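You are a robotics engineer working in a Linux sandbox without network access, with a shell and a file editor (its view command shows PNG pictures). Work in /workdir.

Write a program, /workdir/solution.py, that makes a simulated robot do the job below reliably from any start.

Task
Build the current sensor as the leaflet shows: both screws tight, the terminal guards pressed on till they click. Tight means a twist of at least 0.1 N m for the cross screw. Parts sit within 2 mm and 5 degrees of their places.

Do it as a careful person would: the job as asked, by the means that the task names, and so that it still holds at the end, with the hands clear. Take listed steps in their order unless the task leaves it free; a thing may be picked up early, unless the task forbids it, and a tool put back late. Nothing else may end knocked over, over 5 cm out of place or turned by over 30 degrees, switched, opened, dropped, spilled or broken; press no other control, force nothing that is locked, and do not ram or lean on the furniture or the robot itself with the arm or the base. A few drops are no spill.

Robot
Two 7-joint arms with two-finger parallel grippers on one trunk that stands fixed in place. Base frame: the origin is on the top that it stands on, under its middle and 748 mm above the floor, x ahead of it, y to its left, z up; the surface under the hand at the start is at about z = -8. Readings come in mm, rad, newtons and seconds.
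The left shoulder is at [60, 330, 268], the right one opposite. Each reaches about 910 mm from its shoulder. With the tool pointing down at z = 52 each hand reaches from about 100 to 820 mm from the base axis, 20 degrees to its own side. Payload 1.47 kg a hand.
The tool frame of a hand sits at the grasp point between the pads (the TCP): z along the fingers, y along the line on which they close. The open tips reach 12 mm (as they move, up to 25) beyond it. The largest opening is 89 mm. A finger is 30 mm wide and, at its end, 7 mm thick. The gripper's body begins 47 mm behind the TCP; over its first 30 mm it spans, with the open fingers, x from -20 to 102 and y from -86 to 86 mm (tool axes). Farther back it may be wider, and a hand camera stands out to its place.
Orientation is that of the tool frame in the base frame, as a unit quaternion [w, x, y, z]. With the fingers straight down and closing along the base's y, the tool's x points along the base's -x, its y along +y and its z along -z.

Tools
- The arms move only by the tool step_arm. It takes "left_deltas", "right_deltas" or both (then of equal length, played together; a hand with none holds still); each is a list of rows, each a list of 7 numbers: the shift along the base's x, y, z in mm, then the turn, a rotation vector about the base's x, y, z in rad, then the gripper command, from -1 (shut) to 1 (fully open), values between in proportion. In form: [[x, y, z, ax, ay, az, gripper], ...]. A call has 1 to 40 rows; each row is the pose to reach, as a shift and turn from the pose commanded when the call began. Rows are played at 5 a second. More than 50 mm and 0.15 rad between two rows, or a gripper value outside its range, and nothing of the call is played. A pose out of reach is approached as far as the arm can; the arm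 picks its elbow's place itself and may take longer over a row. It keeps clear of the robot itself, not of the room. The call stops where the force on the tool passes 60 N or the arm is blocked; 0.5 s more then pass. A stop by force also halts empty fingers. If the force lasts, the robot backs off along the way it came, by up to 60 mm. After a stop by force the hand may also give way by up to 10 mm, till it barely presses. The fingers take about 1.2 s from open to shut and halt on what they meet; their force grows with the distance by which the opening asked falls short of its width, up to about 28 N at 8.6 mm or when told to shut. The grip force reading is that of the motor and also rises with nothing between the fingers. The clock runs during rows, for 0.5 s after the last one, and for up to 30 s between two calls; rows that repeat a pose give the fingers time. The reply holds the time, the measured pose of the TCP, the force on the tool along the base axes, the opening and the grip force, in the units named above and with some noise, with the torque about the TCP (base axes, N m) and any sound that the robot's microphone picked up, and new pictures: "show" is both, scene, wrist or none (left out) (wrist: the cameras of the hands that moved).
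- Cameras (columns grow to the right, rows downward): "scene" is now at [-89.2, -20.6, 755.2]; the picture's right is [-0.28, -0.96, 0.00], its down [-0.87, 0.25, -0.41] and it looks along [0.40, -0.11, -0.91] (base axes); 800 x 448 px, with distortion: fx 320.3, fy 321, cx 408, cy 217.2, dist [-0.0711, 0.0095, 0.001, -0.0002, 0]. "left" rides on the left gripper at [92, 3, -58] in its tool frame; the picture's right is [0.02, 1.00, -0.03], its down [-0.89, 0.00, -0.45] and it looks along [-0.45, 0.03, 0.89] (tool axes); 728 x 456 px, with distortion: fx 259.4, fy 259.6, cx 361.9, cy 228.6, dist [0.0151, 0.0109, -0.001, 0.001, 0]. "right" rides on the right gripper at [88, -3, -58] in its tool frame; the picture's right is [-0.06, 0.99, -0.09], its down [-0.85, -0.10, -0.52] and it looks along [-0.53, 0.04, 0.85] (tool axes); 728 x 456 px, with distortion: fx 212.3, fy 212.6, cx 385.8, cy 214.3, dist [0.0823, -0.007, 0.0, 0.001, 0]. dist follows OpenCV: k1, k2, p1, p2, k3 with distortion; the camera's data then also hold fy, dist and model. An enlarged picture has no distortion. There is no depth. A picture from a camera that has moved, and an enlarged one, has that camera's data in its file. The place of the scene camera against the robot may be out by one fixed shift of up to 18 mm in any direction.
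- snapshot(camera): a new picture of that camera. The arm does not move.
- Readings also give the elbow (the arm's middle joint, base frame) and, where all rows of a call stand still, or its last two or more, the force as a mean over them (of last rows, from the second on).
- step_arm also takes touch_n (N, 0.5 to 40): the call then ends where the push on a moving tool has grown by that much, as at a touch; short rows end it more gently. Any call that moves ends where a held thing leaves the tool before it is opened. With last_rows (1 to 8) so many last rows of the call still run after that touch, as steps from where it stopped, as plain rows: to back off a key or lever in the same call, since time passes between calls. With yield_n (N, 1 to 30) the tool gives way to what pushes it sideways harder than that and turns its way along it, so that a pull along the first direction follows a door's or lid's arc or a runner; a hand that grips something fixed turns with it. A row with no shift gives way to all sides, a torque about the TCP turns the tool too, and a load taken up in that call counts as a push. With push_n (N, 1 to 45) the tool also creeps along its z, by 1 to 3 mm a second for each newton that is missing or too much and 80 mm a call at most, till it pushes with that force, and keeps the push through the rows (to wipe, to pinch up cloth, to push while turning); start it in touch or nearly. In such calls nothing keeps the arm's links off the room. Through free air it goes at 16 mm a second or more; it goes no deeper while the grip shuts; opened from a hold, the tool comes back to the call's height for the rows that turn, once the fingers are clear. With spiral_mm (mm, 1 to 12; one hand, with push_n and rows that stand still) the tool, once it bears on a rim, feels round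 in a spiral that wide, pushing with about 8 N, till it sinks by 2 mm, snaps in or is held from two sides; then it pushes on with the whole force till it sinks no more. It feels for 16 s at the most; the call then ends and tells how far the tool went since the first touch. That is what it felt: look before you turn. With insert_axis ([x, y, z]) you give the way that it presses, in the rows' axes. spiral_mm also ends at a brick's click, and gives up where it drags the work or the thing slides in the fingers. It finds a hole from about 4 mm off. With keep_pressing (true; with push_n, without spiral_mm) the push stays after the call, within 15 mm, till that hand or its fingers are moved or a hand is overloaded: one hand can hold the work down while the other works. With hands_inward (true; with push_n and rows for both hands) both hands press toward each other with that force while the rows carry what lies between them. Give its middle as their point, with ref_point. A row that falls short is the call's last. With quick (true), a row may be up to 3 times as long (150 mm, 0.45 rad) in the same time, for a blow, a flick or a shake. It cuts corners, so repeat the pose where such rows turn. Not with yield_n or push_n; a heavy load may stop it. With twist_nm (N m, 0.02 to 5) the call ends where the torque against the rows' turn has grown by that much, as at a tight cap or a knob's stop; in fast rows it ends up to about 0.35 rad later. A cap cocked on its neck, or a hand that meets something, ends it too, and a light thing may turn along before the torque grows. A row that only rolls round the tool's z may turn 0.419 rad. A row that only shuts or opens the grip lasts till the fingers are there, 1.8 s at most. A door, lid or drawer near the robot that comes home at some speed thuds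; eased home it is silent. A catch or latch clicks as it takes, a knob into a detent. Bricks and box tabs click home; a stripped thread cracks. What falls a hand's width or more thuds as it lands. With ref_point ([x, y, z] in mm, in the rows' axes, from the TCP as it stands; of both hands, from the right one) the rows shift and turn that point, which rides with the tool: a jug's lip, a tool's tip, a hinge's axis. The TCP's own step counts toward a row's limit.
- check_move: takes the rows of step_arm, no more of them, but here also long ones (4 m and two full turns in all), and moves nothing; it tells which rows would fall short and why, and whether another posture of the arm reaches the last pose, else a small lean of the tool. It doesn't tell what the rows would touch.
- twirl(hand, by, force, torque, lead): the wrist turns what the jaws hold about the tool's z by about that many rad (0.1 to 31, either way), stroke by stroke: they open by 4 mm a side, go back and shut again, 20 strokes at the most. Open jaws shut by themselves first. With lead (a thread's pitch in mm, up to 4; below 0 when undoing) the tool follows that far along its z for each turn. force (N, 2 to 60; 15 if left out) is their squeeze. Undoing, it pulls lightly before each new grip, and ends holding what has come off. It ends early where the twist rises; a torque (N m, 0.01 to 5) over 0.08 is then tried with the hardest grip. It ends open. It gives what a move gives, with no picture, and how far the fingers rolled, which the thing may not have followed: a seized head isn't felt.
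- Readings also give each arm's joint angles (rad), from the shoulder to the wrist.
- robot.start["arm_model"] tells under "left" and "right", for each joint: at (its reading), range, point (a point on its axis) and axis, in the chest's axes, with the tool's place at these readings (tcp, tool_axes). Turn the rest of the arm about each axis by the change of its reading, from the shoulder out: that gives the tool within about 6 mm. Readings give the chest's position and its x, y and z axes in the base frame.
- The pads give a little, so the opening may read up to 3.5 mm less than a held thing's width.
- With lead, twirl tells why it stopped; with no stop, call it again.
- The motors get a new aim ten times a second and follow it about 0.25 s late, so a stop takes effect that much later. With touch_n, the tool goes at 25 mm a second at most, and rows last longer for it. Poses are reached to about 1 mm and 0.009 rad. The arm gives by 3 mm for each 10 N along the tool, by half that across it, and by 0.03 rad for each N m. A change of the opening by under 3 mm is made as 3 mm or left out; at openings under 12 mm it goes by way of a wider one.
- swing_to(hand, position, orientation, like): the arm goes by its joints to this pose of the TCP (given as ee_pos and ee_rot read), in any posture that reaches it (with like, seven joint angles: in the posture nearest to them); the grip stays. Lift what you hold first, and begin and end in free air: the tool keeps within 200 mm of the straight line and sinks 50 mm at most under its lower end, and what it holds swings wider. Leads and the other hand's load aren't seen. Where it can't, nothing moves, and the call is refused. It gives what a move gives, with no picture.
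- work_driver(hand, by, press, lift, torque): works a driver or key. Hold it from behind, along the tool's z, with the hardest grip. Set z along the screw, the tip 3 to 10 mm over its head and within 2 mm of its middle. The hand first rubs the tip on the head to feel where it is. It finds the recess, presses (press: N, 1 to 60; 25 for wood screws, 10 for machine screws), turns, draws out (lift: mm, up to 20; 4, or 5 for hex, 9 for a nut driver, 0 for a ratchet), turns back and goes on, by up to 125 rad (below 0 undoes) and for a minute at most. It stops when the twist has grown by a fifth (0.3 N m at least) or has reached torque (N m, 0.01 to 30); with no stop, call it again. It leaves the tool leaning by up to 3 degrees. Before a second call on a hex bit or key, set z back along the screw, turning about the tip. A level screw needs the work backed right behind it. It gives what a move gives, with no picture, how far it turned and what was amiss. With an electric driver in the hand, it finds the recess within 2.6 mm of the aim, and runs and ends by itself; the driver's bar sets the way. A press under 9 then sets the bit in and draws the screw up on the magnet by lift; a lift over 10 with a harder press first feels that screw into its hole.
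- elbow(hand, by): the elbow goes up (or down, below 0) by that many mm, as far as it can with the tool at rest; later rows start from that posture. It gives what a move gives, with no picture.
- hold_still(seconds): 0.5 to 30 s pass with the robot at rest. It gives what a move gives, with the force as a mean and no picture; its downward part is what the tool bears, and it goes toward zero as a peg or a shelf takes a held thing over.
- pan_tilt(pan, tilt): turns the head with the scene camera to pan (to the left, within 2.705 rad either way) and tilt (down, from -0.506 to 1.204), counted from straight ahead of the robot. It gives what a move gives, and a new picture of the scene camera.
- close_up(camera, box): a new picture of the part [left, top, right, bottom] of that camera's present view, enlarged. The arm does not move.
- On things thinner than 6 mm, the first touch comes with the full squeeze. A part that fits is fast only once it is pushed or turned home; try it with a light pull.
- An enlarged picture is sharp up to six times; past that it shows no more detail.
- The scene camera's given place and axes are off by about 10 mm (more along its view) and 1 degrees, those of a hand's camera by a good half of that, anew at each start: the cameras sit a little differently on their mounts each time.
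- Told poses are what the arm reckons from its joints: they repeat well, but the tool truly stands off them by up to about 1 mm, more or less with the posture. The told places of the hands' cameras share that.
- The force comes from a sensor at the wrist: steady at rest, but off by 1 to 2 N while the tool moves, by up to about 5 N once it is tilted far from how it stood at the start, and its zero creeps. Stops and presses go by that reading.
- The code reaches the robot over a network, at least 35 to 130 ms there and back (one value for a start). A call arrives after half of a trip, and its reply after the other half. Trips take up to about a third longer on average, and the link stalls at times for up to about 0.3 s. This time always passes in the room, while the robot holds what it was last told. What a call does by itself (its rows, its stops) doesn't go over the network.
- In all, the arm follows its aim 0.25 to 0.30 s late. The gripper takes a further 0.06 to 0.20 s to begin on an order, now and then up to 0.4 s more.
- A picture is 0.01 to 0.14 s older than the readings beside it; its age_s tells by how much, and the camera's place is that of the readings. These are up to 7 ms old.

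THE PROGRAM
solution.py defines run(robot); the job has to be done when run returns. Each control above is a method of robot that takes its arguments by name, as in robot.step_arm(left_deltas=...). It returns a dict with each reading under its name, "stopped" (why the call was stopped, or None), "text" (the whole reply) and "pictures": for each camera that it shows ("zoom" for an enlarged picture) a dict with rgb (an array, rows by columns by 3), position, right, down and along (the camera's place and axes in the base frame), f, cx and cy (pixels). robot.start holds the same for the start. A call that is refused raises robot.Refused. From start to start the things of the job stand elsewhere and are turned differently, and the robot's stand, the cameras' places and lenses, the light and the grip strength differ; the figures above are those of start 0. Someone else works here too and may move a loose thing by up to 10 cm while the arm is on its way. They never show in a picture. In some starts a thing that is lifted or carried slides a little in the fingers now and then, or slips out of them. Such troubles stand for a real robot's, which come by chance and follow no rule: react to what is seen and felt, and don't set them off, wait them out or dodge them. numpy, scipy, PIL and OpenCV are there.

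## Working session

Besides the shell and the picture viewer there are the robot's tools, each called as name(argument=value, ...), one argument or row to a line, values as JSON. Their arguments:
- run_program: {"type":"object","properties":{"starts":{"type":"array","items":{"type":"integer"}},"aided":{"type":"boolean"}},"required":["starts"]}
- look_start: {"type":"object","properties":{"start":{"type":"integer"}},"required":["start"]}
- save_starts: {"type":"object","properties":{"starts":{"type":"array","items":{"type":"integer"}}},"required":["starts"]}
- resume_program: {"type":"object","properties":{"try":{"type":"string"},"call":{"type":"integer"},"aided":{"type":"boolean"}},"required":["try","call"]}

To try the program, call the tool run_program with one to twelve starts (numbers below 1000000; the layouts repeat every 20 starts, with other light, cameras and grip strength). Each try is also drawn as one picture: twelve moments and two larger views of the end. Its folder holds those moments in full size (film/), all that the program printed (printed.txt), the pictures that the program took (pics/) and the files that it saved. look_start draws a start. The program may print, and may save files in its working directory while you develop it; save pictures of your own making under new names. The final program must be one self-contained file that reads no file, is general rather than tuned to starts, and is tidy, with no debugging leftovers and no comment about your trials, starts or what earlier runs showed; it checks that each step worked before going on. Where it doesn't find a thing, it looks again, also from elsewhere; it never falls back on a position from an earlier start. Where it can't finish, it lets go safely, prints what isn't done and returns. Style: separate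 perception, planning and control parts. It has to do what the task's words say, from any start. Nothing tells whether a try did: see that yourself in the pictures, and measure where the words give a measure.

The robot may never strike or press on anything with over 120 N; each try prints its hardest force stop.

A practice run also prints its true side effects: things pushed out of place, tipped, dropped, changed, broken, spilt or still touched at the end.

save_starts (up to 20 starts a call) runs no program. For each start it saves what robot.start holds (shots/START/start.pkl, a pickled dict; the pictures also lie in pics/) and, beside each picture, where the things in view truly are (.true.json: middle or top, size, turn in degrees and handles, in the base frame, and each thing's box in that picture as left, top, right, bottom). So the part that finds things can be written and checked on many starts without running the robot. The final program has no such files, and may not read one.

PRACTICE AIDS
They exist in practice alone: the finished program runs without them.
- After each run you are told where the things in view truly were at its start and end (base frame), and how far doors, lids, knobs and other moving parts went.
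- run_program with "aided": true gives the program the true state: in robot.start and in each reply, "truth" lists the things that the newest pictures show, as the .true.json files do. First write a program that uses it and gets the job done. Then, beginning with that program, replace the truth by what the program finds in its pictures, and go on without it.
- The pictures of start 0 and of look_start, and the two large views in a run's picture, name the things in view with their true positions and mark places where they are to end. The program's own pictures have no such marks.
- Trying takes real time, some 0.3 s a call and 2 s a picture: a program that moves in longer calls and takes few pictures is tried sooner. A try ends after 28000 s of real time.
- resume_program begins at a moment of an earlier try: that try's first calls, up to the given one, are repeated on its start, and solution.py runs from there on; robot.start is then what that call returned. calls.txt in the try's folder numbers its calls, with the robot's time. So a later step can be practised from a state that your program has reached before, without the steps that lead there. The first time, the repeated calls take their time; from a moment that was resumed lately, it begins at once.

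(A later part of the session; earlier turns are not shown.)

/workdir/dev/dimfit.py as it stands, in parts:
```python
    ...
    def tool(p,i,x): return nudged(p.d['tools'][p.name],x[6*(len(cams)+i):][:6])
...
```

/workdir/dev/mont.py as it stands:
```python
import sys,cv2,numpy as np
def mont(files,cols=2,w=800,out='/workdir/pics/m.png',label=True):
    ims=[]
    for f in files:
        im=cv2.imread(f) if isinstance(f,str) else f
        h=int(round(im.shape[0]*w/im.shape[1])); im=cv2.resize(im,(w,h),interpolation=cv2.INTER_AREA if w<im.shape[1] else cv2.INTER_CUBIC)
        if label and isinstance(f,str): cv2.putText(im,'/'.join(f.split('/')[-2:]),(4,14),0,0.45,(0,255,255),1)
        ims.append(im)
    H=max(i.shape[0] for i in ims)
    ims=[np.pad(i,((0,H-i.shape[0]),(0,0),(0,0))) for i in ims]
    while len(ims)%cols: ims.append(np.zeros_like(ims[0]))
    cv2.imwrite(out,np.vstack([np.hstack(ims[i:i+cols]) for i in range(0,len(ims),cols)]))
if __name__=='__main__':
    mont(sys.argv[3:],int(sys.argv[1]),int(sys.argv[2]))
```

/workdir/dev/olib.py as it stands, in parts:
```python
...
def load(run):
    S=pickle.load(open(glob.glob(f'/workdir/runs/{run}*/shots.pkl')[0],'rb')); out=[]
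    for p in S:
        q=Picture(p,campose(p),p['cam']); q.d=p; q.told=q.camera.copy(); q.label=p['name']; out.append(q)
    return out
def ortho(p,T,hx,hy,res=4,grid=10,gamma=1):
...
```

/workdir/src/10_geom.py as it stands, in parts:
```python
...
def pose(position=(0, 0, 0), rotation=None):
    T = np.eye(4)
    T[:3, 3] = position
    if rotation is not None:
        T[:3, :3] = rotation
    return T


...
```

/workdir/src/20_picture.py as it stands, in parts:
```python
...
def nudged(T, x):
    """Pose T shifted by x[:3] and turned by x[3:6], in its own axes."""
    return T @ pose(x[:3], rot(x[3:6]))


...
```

run_program(
  starts=[14],
  aided=true,
)

```text
start 14: the program ran to its end; ended at 62 s after 46 calls; force stops 0; side effects: none; picture: runs/006_start14/film.png
truly, at the start (base frame, mm): steel core middle [196.0, 63.0, 10.0], turned -153.0 degrees; copper bar middle [337.0, 253.0, 1.0], turned -89.0 degrees; sensing block middle [275.0, 93.0, 6.0], turned 100.0 degrees; steel core middle [431.0, 345.0, 10.0], turned -160.0 degrees; copper bar middle [464.0, 203.0, 8.0], turned -83.0 degrees; sensing block middle [155.0, 71.0, 6.0], turned 67.0 degrees; steel core middle [125.0, 177.0, 10.0], turned 64.0 degrees; copper bar middle [333.0, 137.0, 8.0], turned -85.0 degrees; sensing block middle [235.0, 199.0, 6.0], turned 12.0 degrees; long circuit board middle [328.0, -287.0, 16.0], turned -45.0 degrees; sensor hood middle [457.0, -255.0, 10.0], turned -94.0 degrees; cross screw middle [369.0, -387.0, 3.0], turned 161.0 degrees; terminal guard middle [237.0, -260.0, 6.0], turned -71.0 degrees; cross screw middle [252.0, -120.0, 3.0], turned -121.0 degrees; terminal guard middle [138.0, -124.0, 6.0], turned 111.0 degrees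; current sensor base middle [345.0, -49.0, 26.0], turned -86.0 degrees
truly, at the end (base frame, mm): steel core middle [196.0, 63.0, 10.0], turned -153.0 degrees; copper bar middle [337.0, 253.0, 1.0], turned -89.0 degrees; sensing block middle [275.0, 93.0, 6.0], turned 100.0 degrees; steel core middle [431.0, 345.0, 10.0], turned -160.0 degrees; copper bar middle [464.0, 203.0, 8.0], turned -83.0 degrees; sensing block middle [155.0, 71.0, 6.0], turned 67.0 degrees; steel core middle [125.0, 177.0, 10.0], turned 64.0 degrees; copper bar middle [333.0, 137.0, 8.0], turned -85.0 degrees; sensing block middle [235.0, 199.0, 6.0], turned 12.0 degrees; long circuit board middle [328.0, -287.0, 16.0], turned -45.0 degrees; sensor hood middle [457.0, -255.0, 10.0], turned -94.0 degrees; cross screw middle [369.0, -387.0, 3.0], turned 161.0 degrees; terminal guard middle [237.0, -260.0, 6.0], turned -71.0 degrees; cross screw middle [252.0, -120.0, 3.0], turned -121.0 degrees; terminal guard middle [138.0, -124.0, 6.0], turned 111.0 degrees; current sensor base middle [345.0, -49.0, 26.0], turned -86.0 degrees
```

```bash
cd /workdir; cat $(ls -d runs/* | tail -1)/log.txt | grep -v "^right_\|^chest\|^head"
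```

```text
swing right [ 300. -520.  280.] err [ 0.  -0.5  0.5] [-0. -0. -0.] None 3.7 [-0.92 -0.61  0.19  2.42  0.12  1.32 -0.26]
want [ 0.23 -0.61  0.03  2.52  0.02  1.23  0.25] [ True]
swing left [350. 250. 250.] err [-0.1 -0.1  0.3] [ 0. -0.  0.] None 7.7 [ 0.23 -0.61  0.04  2.52  0.02  1.23  0.26]
  fk err [-0.15  0.02 -0.02]
want [ 0.88 -0.58 -0.61  2.72 -0.4   0.95  0.59] [ True]
swing left [350. 250. 150.] err [-0.5 -0.1  0.1] [0. 0. 0.] None 9.2 [ 0.83 -0.57 -0.56  2.72 -0.36  0.95  0.56]
  fk err [-0.11 -0.06 -0.1 ]
move left [350. 250. 130.] err [ 0.2  0.8 -0.1] [0. 0. 0.] None 10.0
[ 0.83 -0.52 -0.59  2.75 -0.37  0.87  0.56]
move left [350.   0. 130.] err [0.9 0.4 0.1] [-0.   -0.01 -0.01] None 12.8
[ 1.14  0.04 -0.29  2.31  0.01  0.79  0.84]
move left [350. 250. 130.] err [-0.4  0.   0.2] [ 0.  0. -0.] None 15.0
[ 0.85 -0.52 -0.6   2.75 -0.38  0.87  0.56]
{'stopped': None, 'text': 'left hand would fall short: row 3 (row 3: joint 2, 4 at its end (1 is at the shoulder); short by 86.0 mm and 0.0 rad; no clear posture reaches the last pose from here; it does with the tool turned by [-0.367, 0.367, 0.0] rad about the base axes)', 'left hand would fall short': 'row 3 (row 3: joint 2, 4 at its end (1 is at the shoulder); short by 86.0 mm and 0.0 rad; no clear posture reaches the last pose from here; it does with the tool turned by [-0.367, 0.367, 0.0] rad about the base axes)', 'pictures': {}}
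left hand would fall short: row 3 (row 3: the arm would meet the robot's body; short by 0.0 mm and 0.401 rad; another posture of the arm reaches the last pose)
{'stopped': None, 'text': 'every row is in reach', 'every row is in reach': '', 'pictures': {}}
every row is in reach
want [-0.29 -0.45 -0.22  2.87  2.99 -0.72 -2.91] [ True]
swing left [166. 405. 100.] err [ 0.5  0.6 -0.1] [-0. -0.  0.] None 21.1 [-0.2  -0.47 -0.29  2.87  2.95 -0.73 -2.84]
  fk err [ 0.11  0.18 -0.42]
want [-0.29 -0.45 -0.22  2.87  2.99 -0.72  1.89] [ True]
refused left [166. 405. 100.] it found no way there; nothing moved
  fk err [ 0.11  0.18 -0.42]
want [-0.29 -0.45 -0.22  2.87  2.99 -0.72 -1.43] [ True]
refused left [166. 405. 100.] it found no way there; nothing moved
  fk err [ 0.11  0.18 -0.42]
left hand would fall short: row 4 (row 4: joint 1 at its end (1 is at the shoulder); short by 69.0 mm and 0.0 rad; another posture of the arm reaches the last pose)
want [ 1.06  0.01  0.04  2.59 -0.    0.54 -0.47] [ True]
swing left [230.  -5.  60.] err [ 0.4 -0.3  0. ] [-0. -0.  0.] None 25.5 [ 0.89  0.01  0.21  2.58 -0.    0.54 -0.46]
  fk err [ 0.63  0.63 -0.54]
(0, 0, 0) {} -> [230.7, -5.1, 59.8] [0.001, 0.708, -0.706, 0.0] [0.0, -0.3, -0.1] [0.05, -0.01, -0.01] None 0.8 0.4
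(0.3, 0, 0) {} -> [230.6, -5.1, 59.8] [0.001, 0.708, -0.706, 0.0] [0.1, -0.3, 0.1] [0.04, 0.01, 0.0] None 0.8 0.4
(0.3, 0, 0) {} -> [230.6, -5.1, 59.8] [0.001, 0.708, -0.706, 0.0] [0.0, -0.3, 0.0] [0.04, 0.0, -0.01] None 0.8 0.4
(0, 0.3, 0) {} -> [230.7, -5.1, 59.8] [0.001, 0.708, -0.706, 0.0] [0.0, -0.3, -0.2] [0.04, 0.0, 0.0] None 0.9 0.4
(0, 0, -0.3) {} -> [230.7, -5.1, 59.8] [0.001, 0.708, -0.706, 0.0] [0.2, -0.1, -0.2] [0.02, 0.03, -0.01] None 0.8 0.4
(0, 0, 0, 0, 0, 0.004) {} -> [230.7, -5.1, 59.8] [0.001, 0.708, -0.706, 0.0] [-0.1, -0.3, -0.3] [0.05, -0.02, 0.0] None 0.8 0.7
(0, 0, 0, 0.004, 0, 0) {} -> [230.7, -5.1, 59.8] [0.001, 0.708, -0.706, 0.0] [0.1, 0.0, 0.1] [0.0, 0.01, 0.0] None 0.9 0.4
(0, 0, 0) {} -> [230.7, -5.1, 59.8] [0.001, 0.708, -0.706, 0.0] [0.2, -0.3, 0.1] [0.05, 0.03, -0.01] None 1.4 0.6
(0, 0, -20) {} -> [231.1, -4.0, 39.9] [-0.002, 0.708, -0.706, -0.002] [-0.2, -0.3, 0.1] [0.04, -0.03, 0.0] None 0.8 0.4
(0, 0, 0) {} -> [230.9, -3.9, 40.0] [-0.002, 0.708, -0.706, -0.002] [-0.2, -0.1, 0.1] [0.01, -0.04, 0.0] None 0.9 0.4
(0, 0, -22) {'touch_n': 3} -> [230.7, -4.3, 24.5] [-0.002, 0.708, -0.706, -0.002] [-0.4, -0.3, 0.6] [0.08, -0.06, -0.01] stopped in row 10 (left hand): the force on the tool changed by as much as was asked; the commanded pose now lies on the row's line, as far along as the tool got 2.5 1.2
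t: 40.4
left_ee_pos: [230.7, -4.3, 24.5]
left_ee_rot: [-0.002, 0.708, -0.706, -0.002]
left_ft_force: [-0.4, -0.3, 0.6]
left_moment: [0.08, -0.06, -0.01]
left_finger_gap: 17.7
left_finger_force: 0.0
left_joint angles: [0.89, 0.129, 0.199, 2.592, -0.068, 0.428, -0.419]
left_elbow: [107.9, 253.9, 551.9]
left joints allow a turn about the tool's z of: [3.316, -3.491]
stopped in row 10 (left hand): the force on the tool changed by as much as was asked; the commanded pose now lies on the row's line, as far along as the tool got
(0, 0, 0) {} -> [230.7, -4.5, 24.5] [-0.002, 0.708, -0.706, -0.002] [-0.2, -0.3, 0.5] [0.06, -0.02, -0.01] None 1.2 0.9
(0, 0, 1) {} -> [230.8, -4.8, 25.1] [-0.002, 0.708, -0.706, -0.002] [0.0, -0.2, 0.0] [0.03, -0.01, -0.01] None 0.9 0.4
(0, 0, 3) {} -> [230.9, -4.6, 28.5] [-0.002, 0.708, -0.706, -0.002] [-0.1, -0.3, -0.1] [0.05, -0.03, -0.01] None 0.8 0.4
(0, 0, -7.5) {'touch_n': 2} -> [230.8, -4.7, 24.3] [-0.002, 0.708, -0.706, -0.002] [0.1, -0.2, 0.6] [0.02, 0.02, 0.0] stopped in row 10 (left hand): the force on the tool changed by as much as was asked; the commanded pose now lies on the row's line, as far along as the tool got 2.6 1.2
(0, 0, 0) {} -> [230.8, -4.8, 24.3] [-0.002, 0.708, -0.706, -0.002] [0.4, -0.1, 0.6] [0.02, 0.06, -0.01] None 1.2 0.9
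(0, 0, -1) {} -> [230.9, -4.8, 24.3] [-0.001, 0.708, -0.706, -0.001] [-0.2, 0.8, 3.1] [0.02, 0.04, -0.03] None 1.3 0.6
(0, 0, -1) {} -> [230.9, -4.8, 24.3] [-0.001, 0.708, -0.706, -0.001] [-0.7, 2.0, 6.0] [0.01, 0.08, -0.02] None 1.2 0.6
(1, 0, 0) {} -> [231.1, -4.9, 24.2] [-0.001, 0.708, -0.706, -0.002] [-2.5, 1.8, 6.2] [0.01, 0.08, -0.03] None 1.3 0.6
(0, 0, 5) {} -> [231.3, -4.6, 27.6] [-0.001, 0.708, -0.706, -0.001] [-0.3, -0.4, 0.3] [0.06, -0.06, 0.0] None 0.8 0.4
(0, 0, 0) {'push_n': 10} -> [231.3, -4.7, 24.2] [-0.001, 0.708, -0.707, -0.001] [-2.2, 4.3, 11.5] [-0.04, 0.06, -0.04] None 3.6 2.2
nt angles: [-0.915, -0.609, 0.192, 2.424, 0.113, 1.316, -0.264]
left joints allow a turn about the tool's z of: [3.316, -3.665]
(0, 0, 0) {} -> [231.3, -4.7, 24.2] [-0.001, 0.708, -0.707, -0.001] [-2.2, 4.3, 11.4] [-0.04, 0.05, -0.03] None 1.2 0.6
(0, 0, 30) {} -> [231.4, -4.2, 50.4] [-0.001, 0.708, -0.706, -0.001] [0.0, -0.7, 0.1] [0.11, 0.0, 0.0] None 0.9 0.4
(0, 0, -50) {'touch_n': 5} -> [231.8, -4.5, 24.2] [-0.002, 0.708, -0.706, -0.002] [0.0, 0.3, 0.7] [0.02, 0.0, -0.02] stopped in row 1 (left hand): the force on the tool changed by as much as was asked; the commanded pose now lies on the row's line, as far along as the tool got 2.0 1.3
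(0, 0, 0) {} -> [231.8, -4.6, 24.2] [-0.002, 0.708, -0.706, -0.002] [-0.2, -0.2, 0.5] [0.05, -0.03, -0.01] None 1.2 0.6
(0, 0, 30) {} -> [231.4, -4.5, 54.5] [-0.002, 0.708, -0.706, -0.001] [0.3, -0.2, 0.1] [0.03, 0.03, -0.01] None 0.9 0.5
```

```bash
cd /workdir
cat > dev/t6.py <<'EOF'
exec(open('/workdir/dev/olib.py').read())
Q=load('005'); D=np.radians
mount,fd,bd,FT,BT=pickle.load(open('dev/cal14c.pkl','rb'))
for p in Q:
    if p.name!='scene': p.camera=nudged(p.told,mount[p.name])
XZ=pose([0,-18,100],rot(EX*np.pi/2)); XZ2=pose([0,18,100],rot(EX*np.pi/2)); YZ=pose([20,0,100],rot(EZ*np.pi/2)@rot(EX*np.pi/2))
cv2.imwrite('pics/m.png',np.hstack([ortho(Q[48],XZ,120,120,2,20,0.5),ortho(Q[47],XZ2,120,120,2,20,0.5),ortho(Q[46],YZ,120,120,2,20,0.5)]))
EOF
python3 dev/t6.py
```

```text
(no output)
```

View /workdir/pics/m.png

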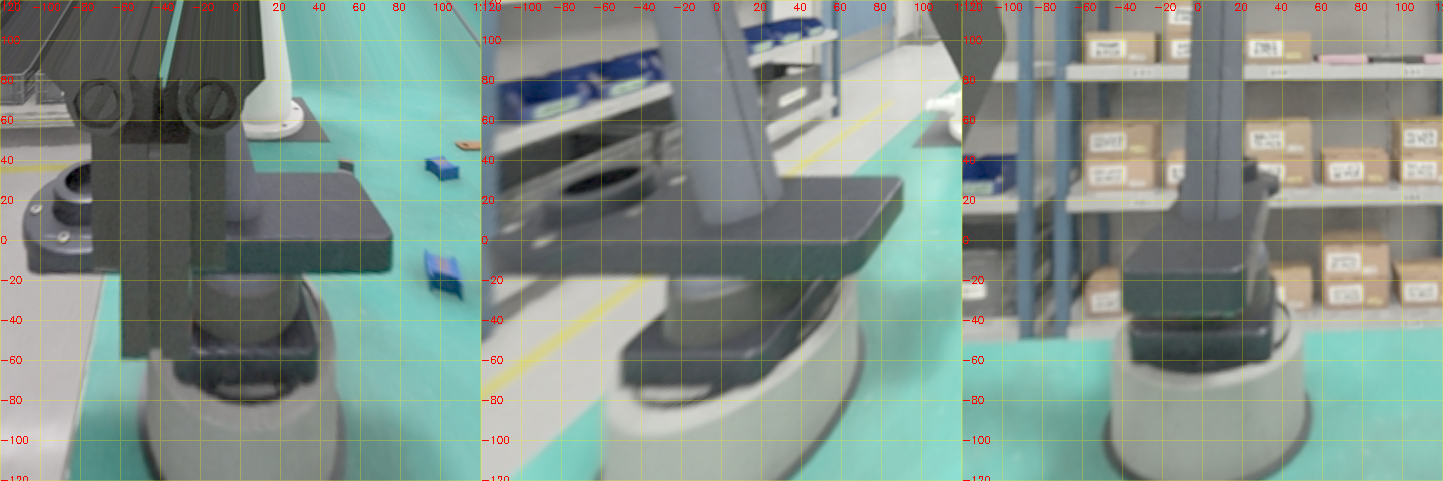

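```bash
cd /workdir && ls -la . src dev && wc -l src/*.py dev/*.py
```

```text
.:
total 40
drwxr-xr-x  8 agent agent 4096 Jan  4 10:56 .
drwxr-xr-x 22 root  root  4096 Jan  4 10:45 ..
drwxr-xr-x  2 agent agent 4096 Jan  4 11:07 dev
drwxr-xr-x  2 agent agent 4096 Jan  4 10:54 pics
drwxr-xr-x  6 agent agent 4096 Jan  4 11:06 runs
drwxr-xr-x 28 agent agent 4096 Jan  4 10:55 shots
-rw-r--r--  1 agent agent 2783 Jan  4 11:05 solution.py
drwxr-xr-x  2 agent agent 4096 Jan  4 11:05 src
drwxr-xr-x  3 agent agent 4096 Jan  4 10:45 start0

dev:
total 68
drwxr-xr-x 2 agent agent 4096 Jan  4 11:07 .
drwxr-xr-x 8 agent agent 4096 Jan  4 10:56 ..
-rw-r--r-- 1 agent agent 1167 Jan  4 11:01 cal14.pkl
-rw-r--r-- 1 agent agent 1288 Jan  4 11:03 cal14b.pkl
-rw-r--r-- 1 agent agent 1320 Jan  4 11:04 cal14c.pkl
-rw-r--r-- 1 agent agent 8378 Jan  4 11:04 dimfit.py
-rw-r--r-- 1 agent agent  784 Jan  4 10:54 mont.py
-rw-r--r-- 1 agent agent 1930 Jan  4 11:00 olib.py
-rw-r--r-- 1 agent agent  439 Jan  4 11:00 t1.py
-rw-r--r-- 1 agent agent  772 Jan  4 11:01 t2.py
-rw-r--r-- 1 agent agent 1337 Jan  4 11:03 t3.py
-rw-r--r-- 1 agent agent 1870 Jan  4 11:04 t4.py
-rw-r--r-- 1 agent agent 1488 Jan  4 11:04 t5.py
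-rw-r--r-- 1 agent agent  470 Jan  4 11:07 t6.py
-rw-r--r-- 1 agent agent 3029 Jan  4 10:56 xlib.py

src:
total 48
drwxr-xr-x 2 agent agent  4096 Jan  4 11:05 .
drwxr-xr-x 8 agent agent  4096 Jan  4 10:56 ..
-rw-r--r-- 1 agent agent   323 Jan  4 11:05 00_head.py
-rw-r--r-- 1 agent agent  1664 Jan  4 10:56 10_geom.py
-rw-r--r-- 1 agent agent  4968 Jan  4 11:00 15_shape.py
-rw-r--r-- 1 agent agent  6233 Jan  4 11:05 16_models.py
-rw-r--r-- 1 agent agent 11557 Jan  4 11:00 20_picture.py
-rw-r--r-- 1 agent agent  2740 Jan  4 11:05 40_kinematics.py
   10 src/00_head.py
   68 src/10_geom.py
  112 src/15_shape.py
  173 src/16_models.py
  232 src/20_picture.py
   51 src/40_kinematics.py
  159 dev/dimfit.py
   14 dev/mont.py
   32 dev/olib.py
    7 dev/t1.py
   10 dev/t2.py
   18 dev/t3.py
   21 dev/t4.py
   20 dev/t5.py
    7 dev/t6.py
   44 dev/xlib.py
  978 total
```

```bash
cd /workdir && cat src/00_head.py src/10_geom.py src/15_shape.py src/16_models.py
```

```text
"""Builds the current sensor: cores, bars, sensing blocks, board, hood, screws, terminal guards."""
import functools
import itertools

import cv2
import numpy as np
from scipy import ndimage
from scipy.optimize import least_squares
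from scipy.spatial import ConvexHull, cKDTree
from scipy.spatial.transform import Rotation
# ----------------------------------------------------------------------------------------------
# Geometry (poses are 4 x 4 matrices, lengths in mm)
# ----------------------------------------------------------------------------------------------

EX, EY, EZ = np.eye(3)


def unit(v):
    v = np.asarray(v, float)
    return v / (np.linalg.norm(v, axis=-1, keepdims=True) + 1e-12)


def norm(v):
    return float(np.linalg.norm(v))


def wrap(angle, period=2 * np.pi):
    return (angle + period / 2) % period - period / 2


def rot(vector):
    return cv2.Rodrigues(np.asarray(vector, float))[0]


def rotvec(matrix):
    return Rotation.from_matrix(matrix[:3, :3]).as_rotvec()


def pose(position=(0, 0, 0), rotation=None):
    T = np.eye(4)
    T[:3, 3] = position
    if rotation is not None:
        T[:3, :3] = rotation
    return T


def turn(vector):
    return pose(rotation=rot(vector))


def inverse(T):
    return pose(-T[:3, :3].T @ T[:3, 3], T[:3, :3].T)


def apply(T, points):
    return np.asarray(points, float) @ T[:3, :3].T + T[:3, 3]


def shifted(T, shift):
    return pose(T[:3, 3] + shift, T[:3, :3])


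def heading(T):
    return float(np.arctan2(T[1, 0], T[0, 0]))


def tilt(T):
    return float(np.arccos(np.clip(T[2, 2], -1, 1)))


def difference(A, B):
    """The shift and the rotation vector that lead from pose A to pose B."""
    return B[:3, 3] - A[:3, 3], rotvec(B[:3, :3] @ A[:3, :3].T)


def tool_down(position, yaw, pitch=0.0):
    """A tool pose with the fingers down and its x along yaw; pitch leans the hand away from its camera."""
    return pose(position, rot(EZ * yaw) @ rot(EY * -pitch) @ np.diag([1.0, -1.0, -1.0]))
# ----------------------------------------------------------------------------------------------
# Models of the things
# ----------------------------------------------------------------------------------------------

class Shape:
    """A rigid thing as convex solids, with samples of the edges that a camera can see on it."""

    def __init__(self, spacing=2.0, fringe=-0.06):
        self.spacing = spacing
        self.fringe = fringe
        self.points, self.tangents = np.zeros((0, 3)), np.zeros((0, 3))
        self.rounds = np.zeros((0, 4))
        self.solids, self.corners = [], []

    def _fractions(self, length, least=1):
        n = max(least, int(length / self.spacing + 0.371))
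        return (np.arange(n) + 0.5) / n

    def _add(self, points, tangents):
        self.points = np.vstack([self.points, points])
        self.tangents = np.vstack([self.tangents, np.broadcast_to(tangents, points.shape)])

    def line(self, a, b):
        a, b = np.array(a, float), np.array(b, float)
        self._add(a + self._fractions(norm(b - a))[:, None] * (b - a), unit(b - a))

    def loop(self, corners):
        for a, b in zip(corners, np.roll(corners, 1, 0)):
            self.line(a, b)

    def circle(self, x, y, z, radius):
        angles = 2 * np.pi * self._fractions(2 * np.pi * radius, 12)
        ring = np.stack([np.cos(angles), np.sin(angles), 0 * angles], 1)
        self._add((x, y, z) + radius * ring, np.cross(EZ, ring))

    def solid(self, corners):
        corners = np.array(corners, float)
        self.solids.append(np.unique(ConvexHull(corners).equations.round(6), axis=0))
        self.corners.append(corners)

    def prism(self, outline, low, high, edges="tbs"):
        """An upright solid; edges names those that show: t(op), b(ottom), s(ides)."""
        bottom, top = lifted(outline, low), lifted(outline, high)
        self.solid([*bottom, *top])
        if "t" in edges:
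            self.loop(top)
        if "b" in edges:
            self.loop(bottom)
        if "s" in edges:
            for a, b in zip(bottom, top):
                self.line(a, b)

    def cylinder(self, x, y, low, high, radius, top_radius=None, edges="ts"):
        top_radius = radius if top_radius is None else top_radius
        self.solid([*lifted(disc(x, y, radius), low), *lifted(disc(x, y, top_radius), high)])
        if "t" in edges:
            self.circle(x, y, high, top_radius)
        if "b" in edges:
            self.circle(x, y, low, radius)
        if "s" in edges:
            a, b = np.array([x, y, low, radius]), np.array([x, y, high, top_radius])
            self.rounds = np.vstack([self.rounds, a + self._fractions(high - low, 2)[:, None] * (b - a)])

    def scaled(self, scale):
        copy = Shape(self.spacing, self.fringe)
        copy.points, copy.tangents, copy.rounds = self.points * scale, self.tangents, self.rounds * scale
        copy.solids = [planes * (1, 1, 1, scale) for planes in self.solids]
        copy.corners = [corners * scale for corners in self.corners]
        return copy

    def bounds(self):
        corners = np.vstack(self.corners)
        return corners.min(0), corners.max(0)

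    def edges(self, eye):
        """Edge samples and their tangents, with the outlines of round parts as seen from eye."""
        centres, radii = self.rounds[:, :3], self.rounds[:, 3:]
        side = radii * unit(np.cross(EZ, eye - centres))
        return (np.vstack([self.points, centres + side, centres - side]),
                np.vstack([self.tangents, np.tile(EZ, (2 * len(centres), 1))]))

    def hides(self, points, eye, grown):
        """Which points lie behind the solids, grown by so many mm, as seen from eye."""
        hidden = np.zeros(len(points), bool)
        for planes in self.solids:
            near = points @ planes[:, :3].T + planes[:, 3] - grown
            far = planes[:, :3] @ eye + planes[:, 3] - grown
            crossing = near / np.where(np.abs(near - far) < 1e-9, 1e-9, near - far)
            enters = np.where(near > 0, np.where(far > 0, 2, crossing), 0).max(1)
            leaves = np.where((far > 0) & (near <= 0), crossing, 1).min(1)
            hidden |= enters < leaves
        return hidden

    def distance(self, points):
        """About how far points lie outside the solids (below 0: inside)."""
        return np.min([(points @ planes[:, :3].T + planes[:, 3]).max(-1) for planes in self.solids], 0)


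def lifted(outline, z):
    return np.array([(x, y, z) for x, y in outline], float)


def disc(x, y, radius):
    return [(x + radius * np.cos(a), y + radius * np.sin(a)) for a in np.arange(12) * np.pi / 6]


def rectangle(half_x, half_y, x=0.0, y=0.0, chamfer=0.0):
    corners = []
    for k, (sx, sy) in enumerate(((1, 1), (-1, 1), (-1, -1), (1, -1))):
        pair = [(x + sx * half_x, y + sy * (half_y - chamfer)), (x + sx * (half_x - chamfer), y + sy * half_y)]
        corners += pair[::-1 if k % 2 else 1] if chamfer else pair[:1]
    return corners
SIGNS = (-1, 1)

# Sizes at scale 1. The base's x runs along it, its y toward the two pins, its z up from its underside.
PITCH, STUD_Y, PIN, SCREW_X = 42.52, 41.6, (21.26, 14.18), 70.4
FLOOR_Z, PEDESTAL_Z, STUD_Z, LEDGE_Z, TOWER_Z = 3.8, 10.45, 23.16, 28.3, 32.43
BAR_THICKNESS, HOOD_HEIGHT, HOOD_WALL = 3.75, 21.6, 2.84
CONNECTOR_Y, CONNECTOR_RADIUS = -7.55, 7.0
HEAD_RADIUS, HEAD_HEIGHT, SHANK = 5.15, 3.8, 11.33
PLATE_THICKNESS = 10.0
FULL_GAP = 88.8


def base_shape():
    s = Shape(2.5)
    s.prism(rectangle(81.2, 49.08), 0, FLOOR_Z, "t")
    for x in (-PITCH, 0, PITCH):
        s.loop(lifted(rectangle(17.05, 10.73, x), 7.93))
        s.loop(lifted(rectangle(14.42, 7.78, x), 7.0))
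        for k in SIGNS:
            s.prism(rectangle(8.34, 7.89, x, k * 40.21), FLOOR_Z, PEDESTAL_Z, "ts")
            s.cylinder(x, k * STUD_Y, PEDESTAL_Z + 4, STUD_Z - 1, 2.82, edges="s")
            s.circle(x, k * STUD_Y, STUD_Z, 1.89)
    for k in SIGNS:
        s.cylinder(k * PIN[0], PIN[1], FLOOR_Z, LEDGE_Z, 3.73)
        s.cylinder(k * PIN[0], PIN[1], LEDGE_Z, 33.0, 1.86, edges="s")
        s.prism(rectangle(7.12, 23.26, k * SCREW_X, 0, 1.9), FLOOR_Z, TOWER_Z, "ts")
        s.prism(rectangle(1.79, 20.69, k * 61.48), FLOOR_Z, LEDGE_Z, "ts")
        s.circle(k * SCREW_X, 0, TOWER_Z - 0.6, 2.9)
    return s


def fixture_shape(scale):
    """The blue plate with its frame; the origin lies on the plate, under the base."""
    s = Shape(4.0)
    x, y = 81.2 * scale + 6.4, 49.08 * scale + 4.42
    s.prism(rectangle(x + 24.5, y + 12.5), -PLATE_THICKNESS, 0, "t")
    s.loop(lifted(rectangle(x, y), 4.55))
    s.loop(lifted(rectangle(x + 8.82, y + 8.82, chamfer=3.08), 4.55))
    for k in SIGNS:
        s.prism(rectangle(4.4, y + 5.7, k * (x + 4.41)), 0, 4.55, "")
        s.prism(rectangle(x + 5.7, 4.4, 0, k * (y + 4.41)), 0, 4.55, "")
        for j in SIGNS:
            s.cylinder(k * (x + 16.79), j * (y + 0.67), 0, 2.62, 4.38, edges="t")
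    return s


def core_shape():
    s = Shape(1.0)
    x, y, gap, floor, top = 14.12, 7.52, 8.52, 5.62, 22.65
    outline = [(-x, 0), (x, 0), (x, top), (gap, top), (gap, floor), (-gap, floor), (-gap, top), (-x, top)]
    for k in SIGNS:
        s.loop([(a, k * y, b) for a, b in outline])
        s.prism(rectangle((x - gap) / 2, y, k * (x + gap) / 2), 0, top, "")
    for a, b in outline:
        s.line((a, -y, b), (a, y, b))
    s.prism(rectangle(x, y), 0, floor, "")
    return s


def bar_shape():
    s = Shape(1.5)
    s.prism(rectangle(50.17, 7.64, chamfer=1.9), 0, BAR_THICKNESS, "tb")
    for k in SIGNS:
        for z in (0, BAR_THICKNESS):
            s.circle(k * STUD_Y, 0, z, 3.1)
    return s


def block_shape():
    s = Shape(1.0)
    for k in SIGNS:
        s.prism(rectangle(12.15, 1.2, 0, k * 9.04), 0.2, 13.35)
    s.prism(rectangle(8.12, 7.84), 0, 13.6, "tb")
    for x in (-4.26, 0, 4.26):
        s.loop(lifted(rectangle(1.19, 3.8, x), 13.6))
    return s


def board_shape():
    s = Shape(2.0)
    s.prism(rectangle(62.45, 20.79, chamfer=1.9), 0, 1.9, "t")
    for k in SIGNS:
        s.circle(k * PIN[0], PIN[1], 1.9, 2.24)
        s.prism(rectangle(3.88, 2.88, k * 42.45, -1.89), 1.9, 2.88, "t")
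    s.cylinder(0, CONNECTOR_Y, 1.9, 17.8, CONNECTOR_RADIUS, edges="s")
    for radius in (4.75, 6.15):
        s.circle(0, CONNECTOR_Y, 19.1, radius)
    return s


def hood_shape():
    s = Shape(2.5)
    x, y = 80.83, 26.5
    s.prism(rectangle(x, y), HOOD_HEIGHT - HOOD_WALL, HOOD_HEIGHT, "t")
    s.circle(0, CONNECTOR_Y, HOOD_HEIGHT, 8.34)
    for k in SIGNS:
        s.circle(k * SCREW_X, 0, HOOD_HEIGHT, 3.27)
        s.prism(rectangle(x, HOOD_WALL / 2, 0, k * (y - HOOD_WALL / 2)), 0, HOOD_HEIGHT, "")
        s.line((-x, k * y, 0), (x, k * y, 0))
        for j in SIGNS:
            s.line((j * x, k * y, 0), (j * x, k * y, HOOD_HEIGHT))
    return s


def guard_shape():
    s = Shape(1.5)
    s.prism(rectangle(54.2, 6.42), 0, 13.0)
    return s


def screw_shape():
    """The origin lies under the head, z points from the tip to the head."""
    s = Shape(0.6)
    s.cylinder(0, 0, 0, HEAD_HEIGHT - 1, HEAD_RADIUS, edges="sb")
    s.cylinder(0, 0, HEAD_HEIGHT - 1, HEAD_HEIGHT, HEAD_RADIUS, 4.07, edges="t")
    s.cylinder(0, 0, 1 - SHANK, 0, 2.79, edges="s")
    s.cylinder(0, 0, -SHANK, 1 - SHANK, 1.94, 2.79, edges="b")
    return s


def driver_shape():
    """The origin lies at the handle's front end, z points from the tip to the handle."""
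    s = Shape(2.0)
    profile = [(2, 11.0), (7, 12.2), (17, 11.2), (24, 11.6), (44, 14.8), (64, 15.4), (88, 15.5), (97, 12.5), (102, 5.0)]
    for (low, radius), (high, top_radius) in zip(profile, profile[1:]):
        s.cylinder(0, 0, low, high, radius, top_radius, "st" if high == 24 else "s")
    s.circle(0, 0, 85.5, 15.6)
    s.cylinder(0, 0, -92, 2, 2.6, edges="s")
    return s


def rack_shape(half_span, half_length, height):
    s = Shape(2.5)
    for k in SIGNS:
        s.prism(rectangle(4.0, half_length, k * half_span), 0, height)
    s.prism(rectangle(half_span - 4.0, 4.0), 0, 4.0, "tb")
    return s


def holder_shape():
    s = Shape(1.5)
    s.prism(rectangle(34.1, 13.3, chamfer=1.9), 0, 13.25, "tb")
    for k in SIGNS:
        s.circle(k * 17.0, 0, 12.5, 3.2)
    return s


def tip_reach(gap):
    """How far the fingertips reach beyond the TCP at this opening."""
    return np.sqrt(55.0 ** 2 - (gap / 2 - 9.0) ** 2) - 30.0


def box_corners(x, y, z):
    return list(itertools.product(x, y, z))


def hand_boxes(gap):
    """The gripper as boxes in the tool frame: finger plates, their backs, links, body and camera."""
    tip, boxes = tip_reach(gap), []
    for x, y, z in (((-16, 16), (0, 7), (tip - 40, tip)), ((-8, 8), (7, 13.5), (tip - 40, tip - 8)),
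                    ((-15, 15), (1, 34), (-50, tip - 41))):
        boxes += [(x, sorted(k * (gap / 2 + v) for v in y), z) for k in SIGNS]
    width = 62 + 0.27 * gap
    return boxes + [((-22, 22), (-54, 54), (-80, -47)), ((-10, 10), (-width, width), (-90, -40)),
                    ((-40, 40), (-50, 50), (-165, -80)), ((66, 104), (-20, 20), (-96, -56))]


@functools.lru_cache(None)
def hand_shape(gap):
    s = Shape(fringe=0.7)
    for box in hand_boxes(gap):
        s.solid(box_corners(*box))
    return s
```

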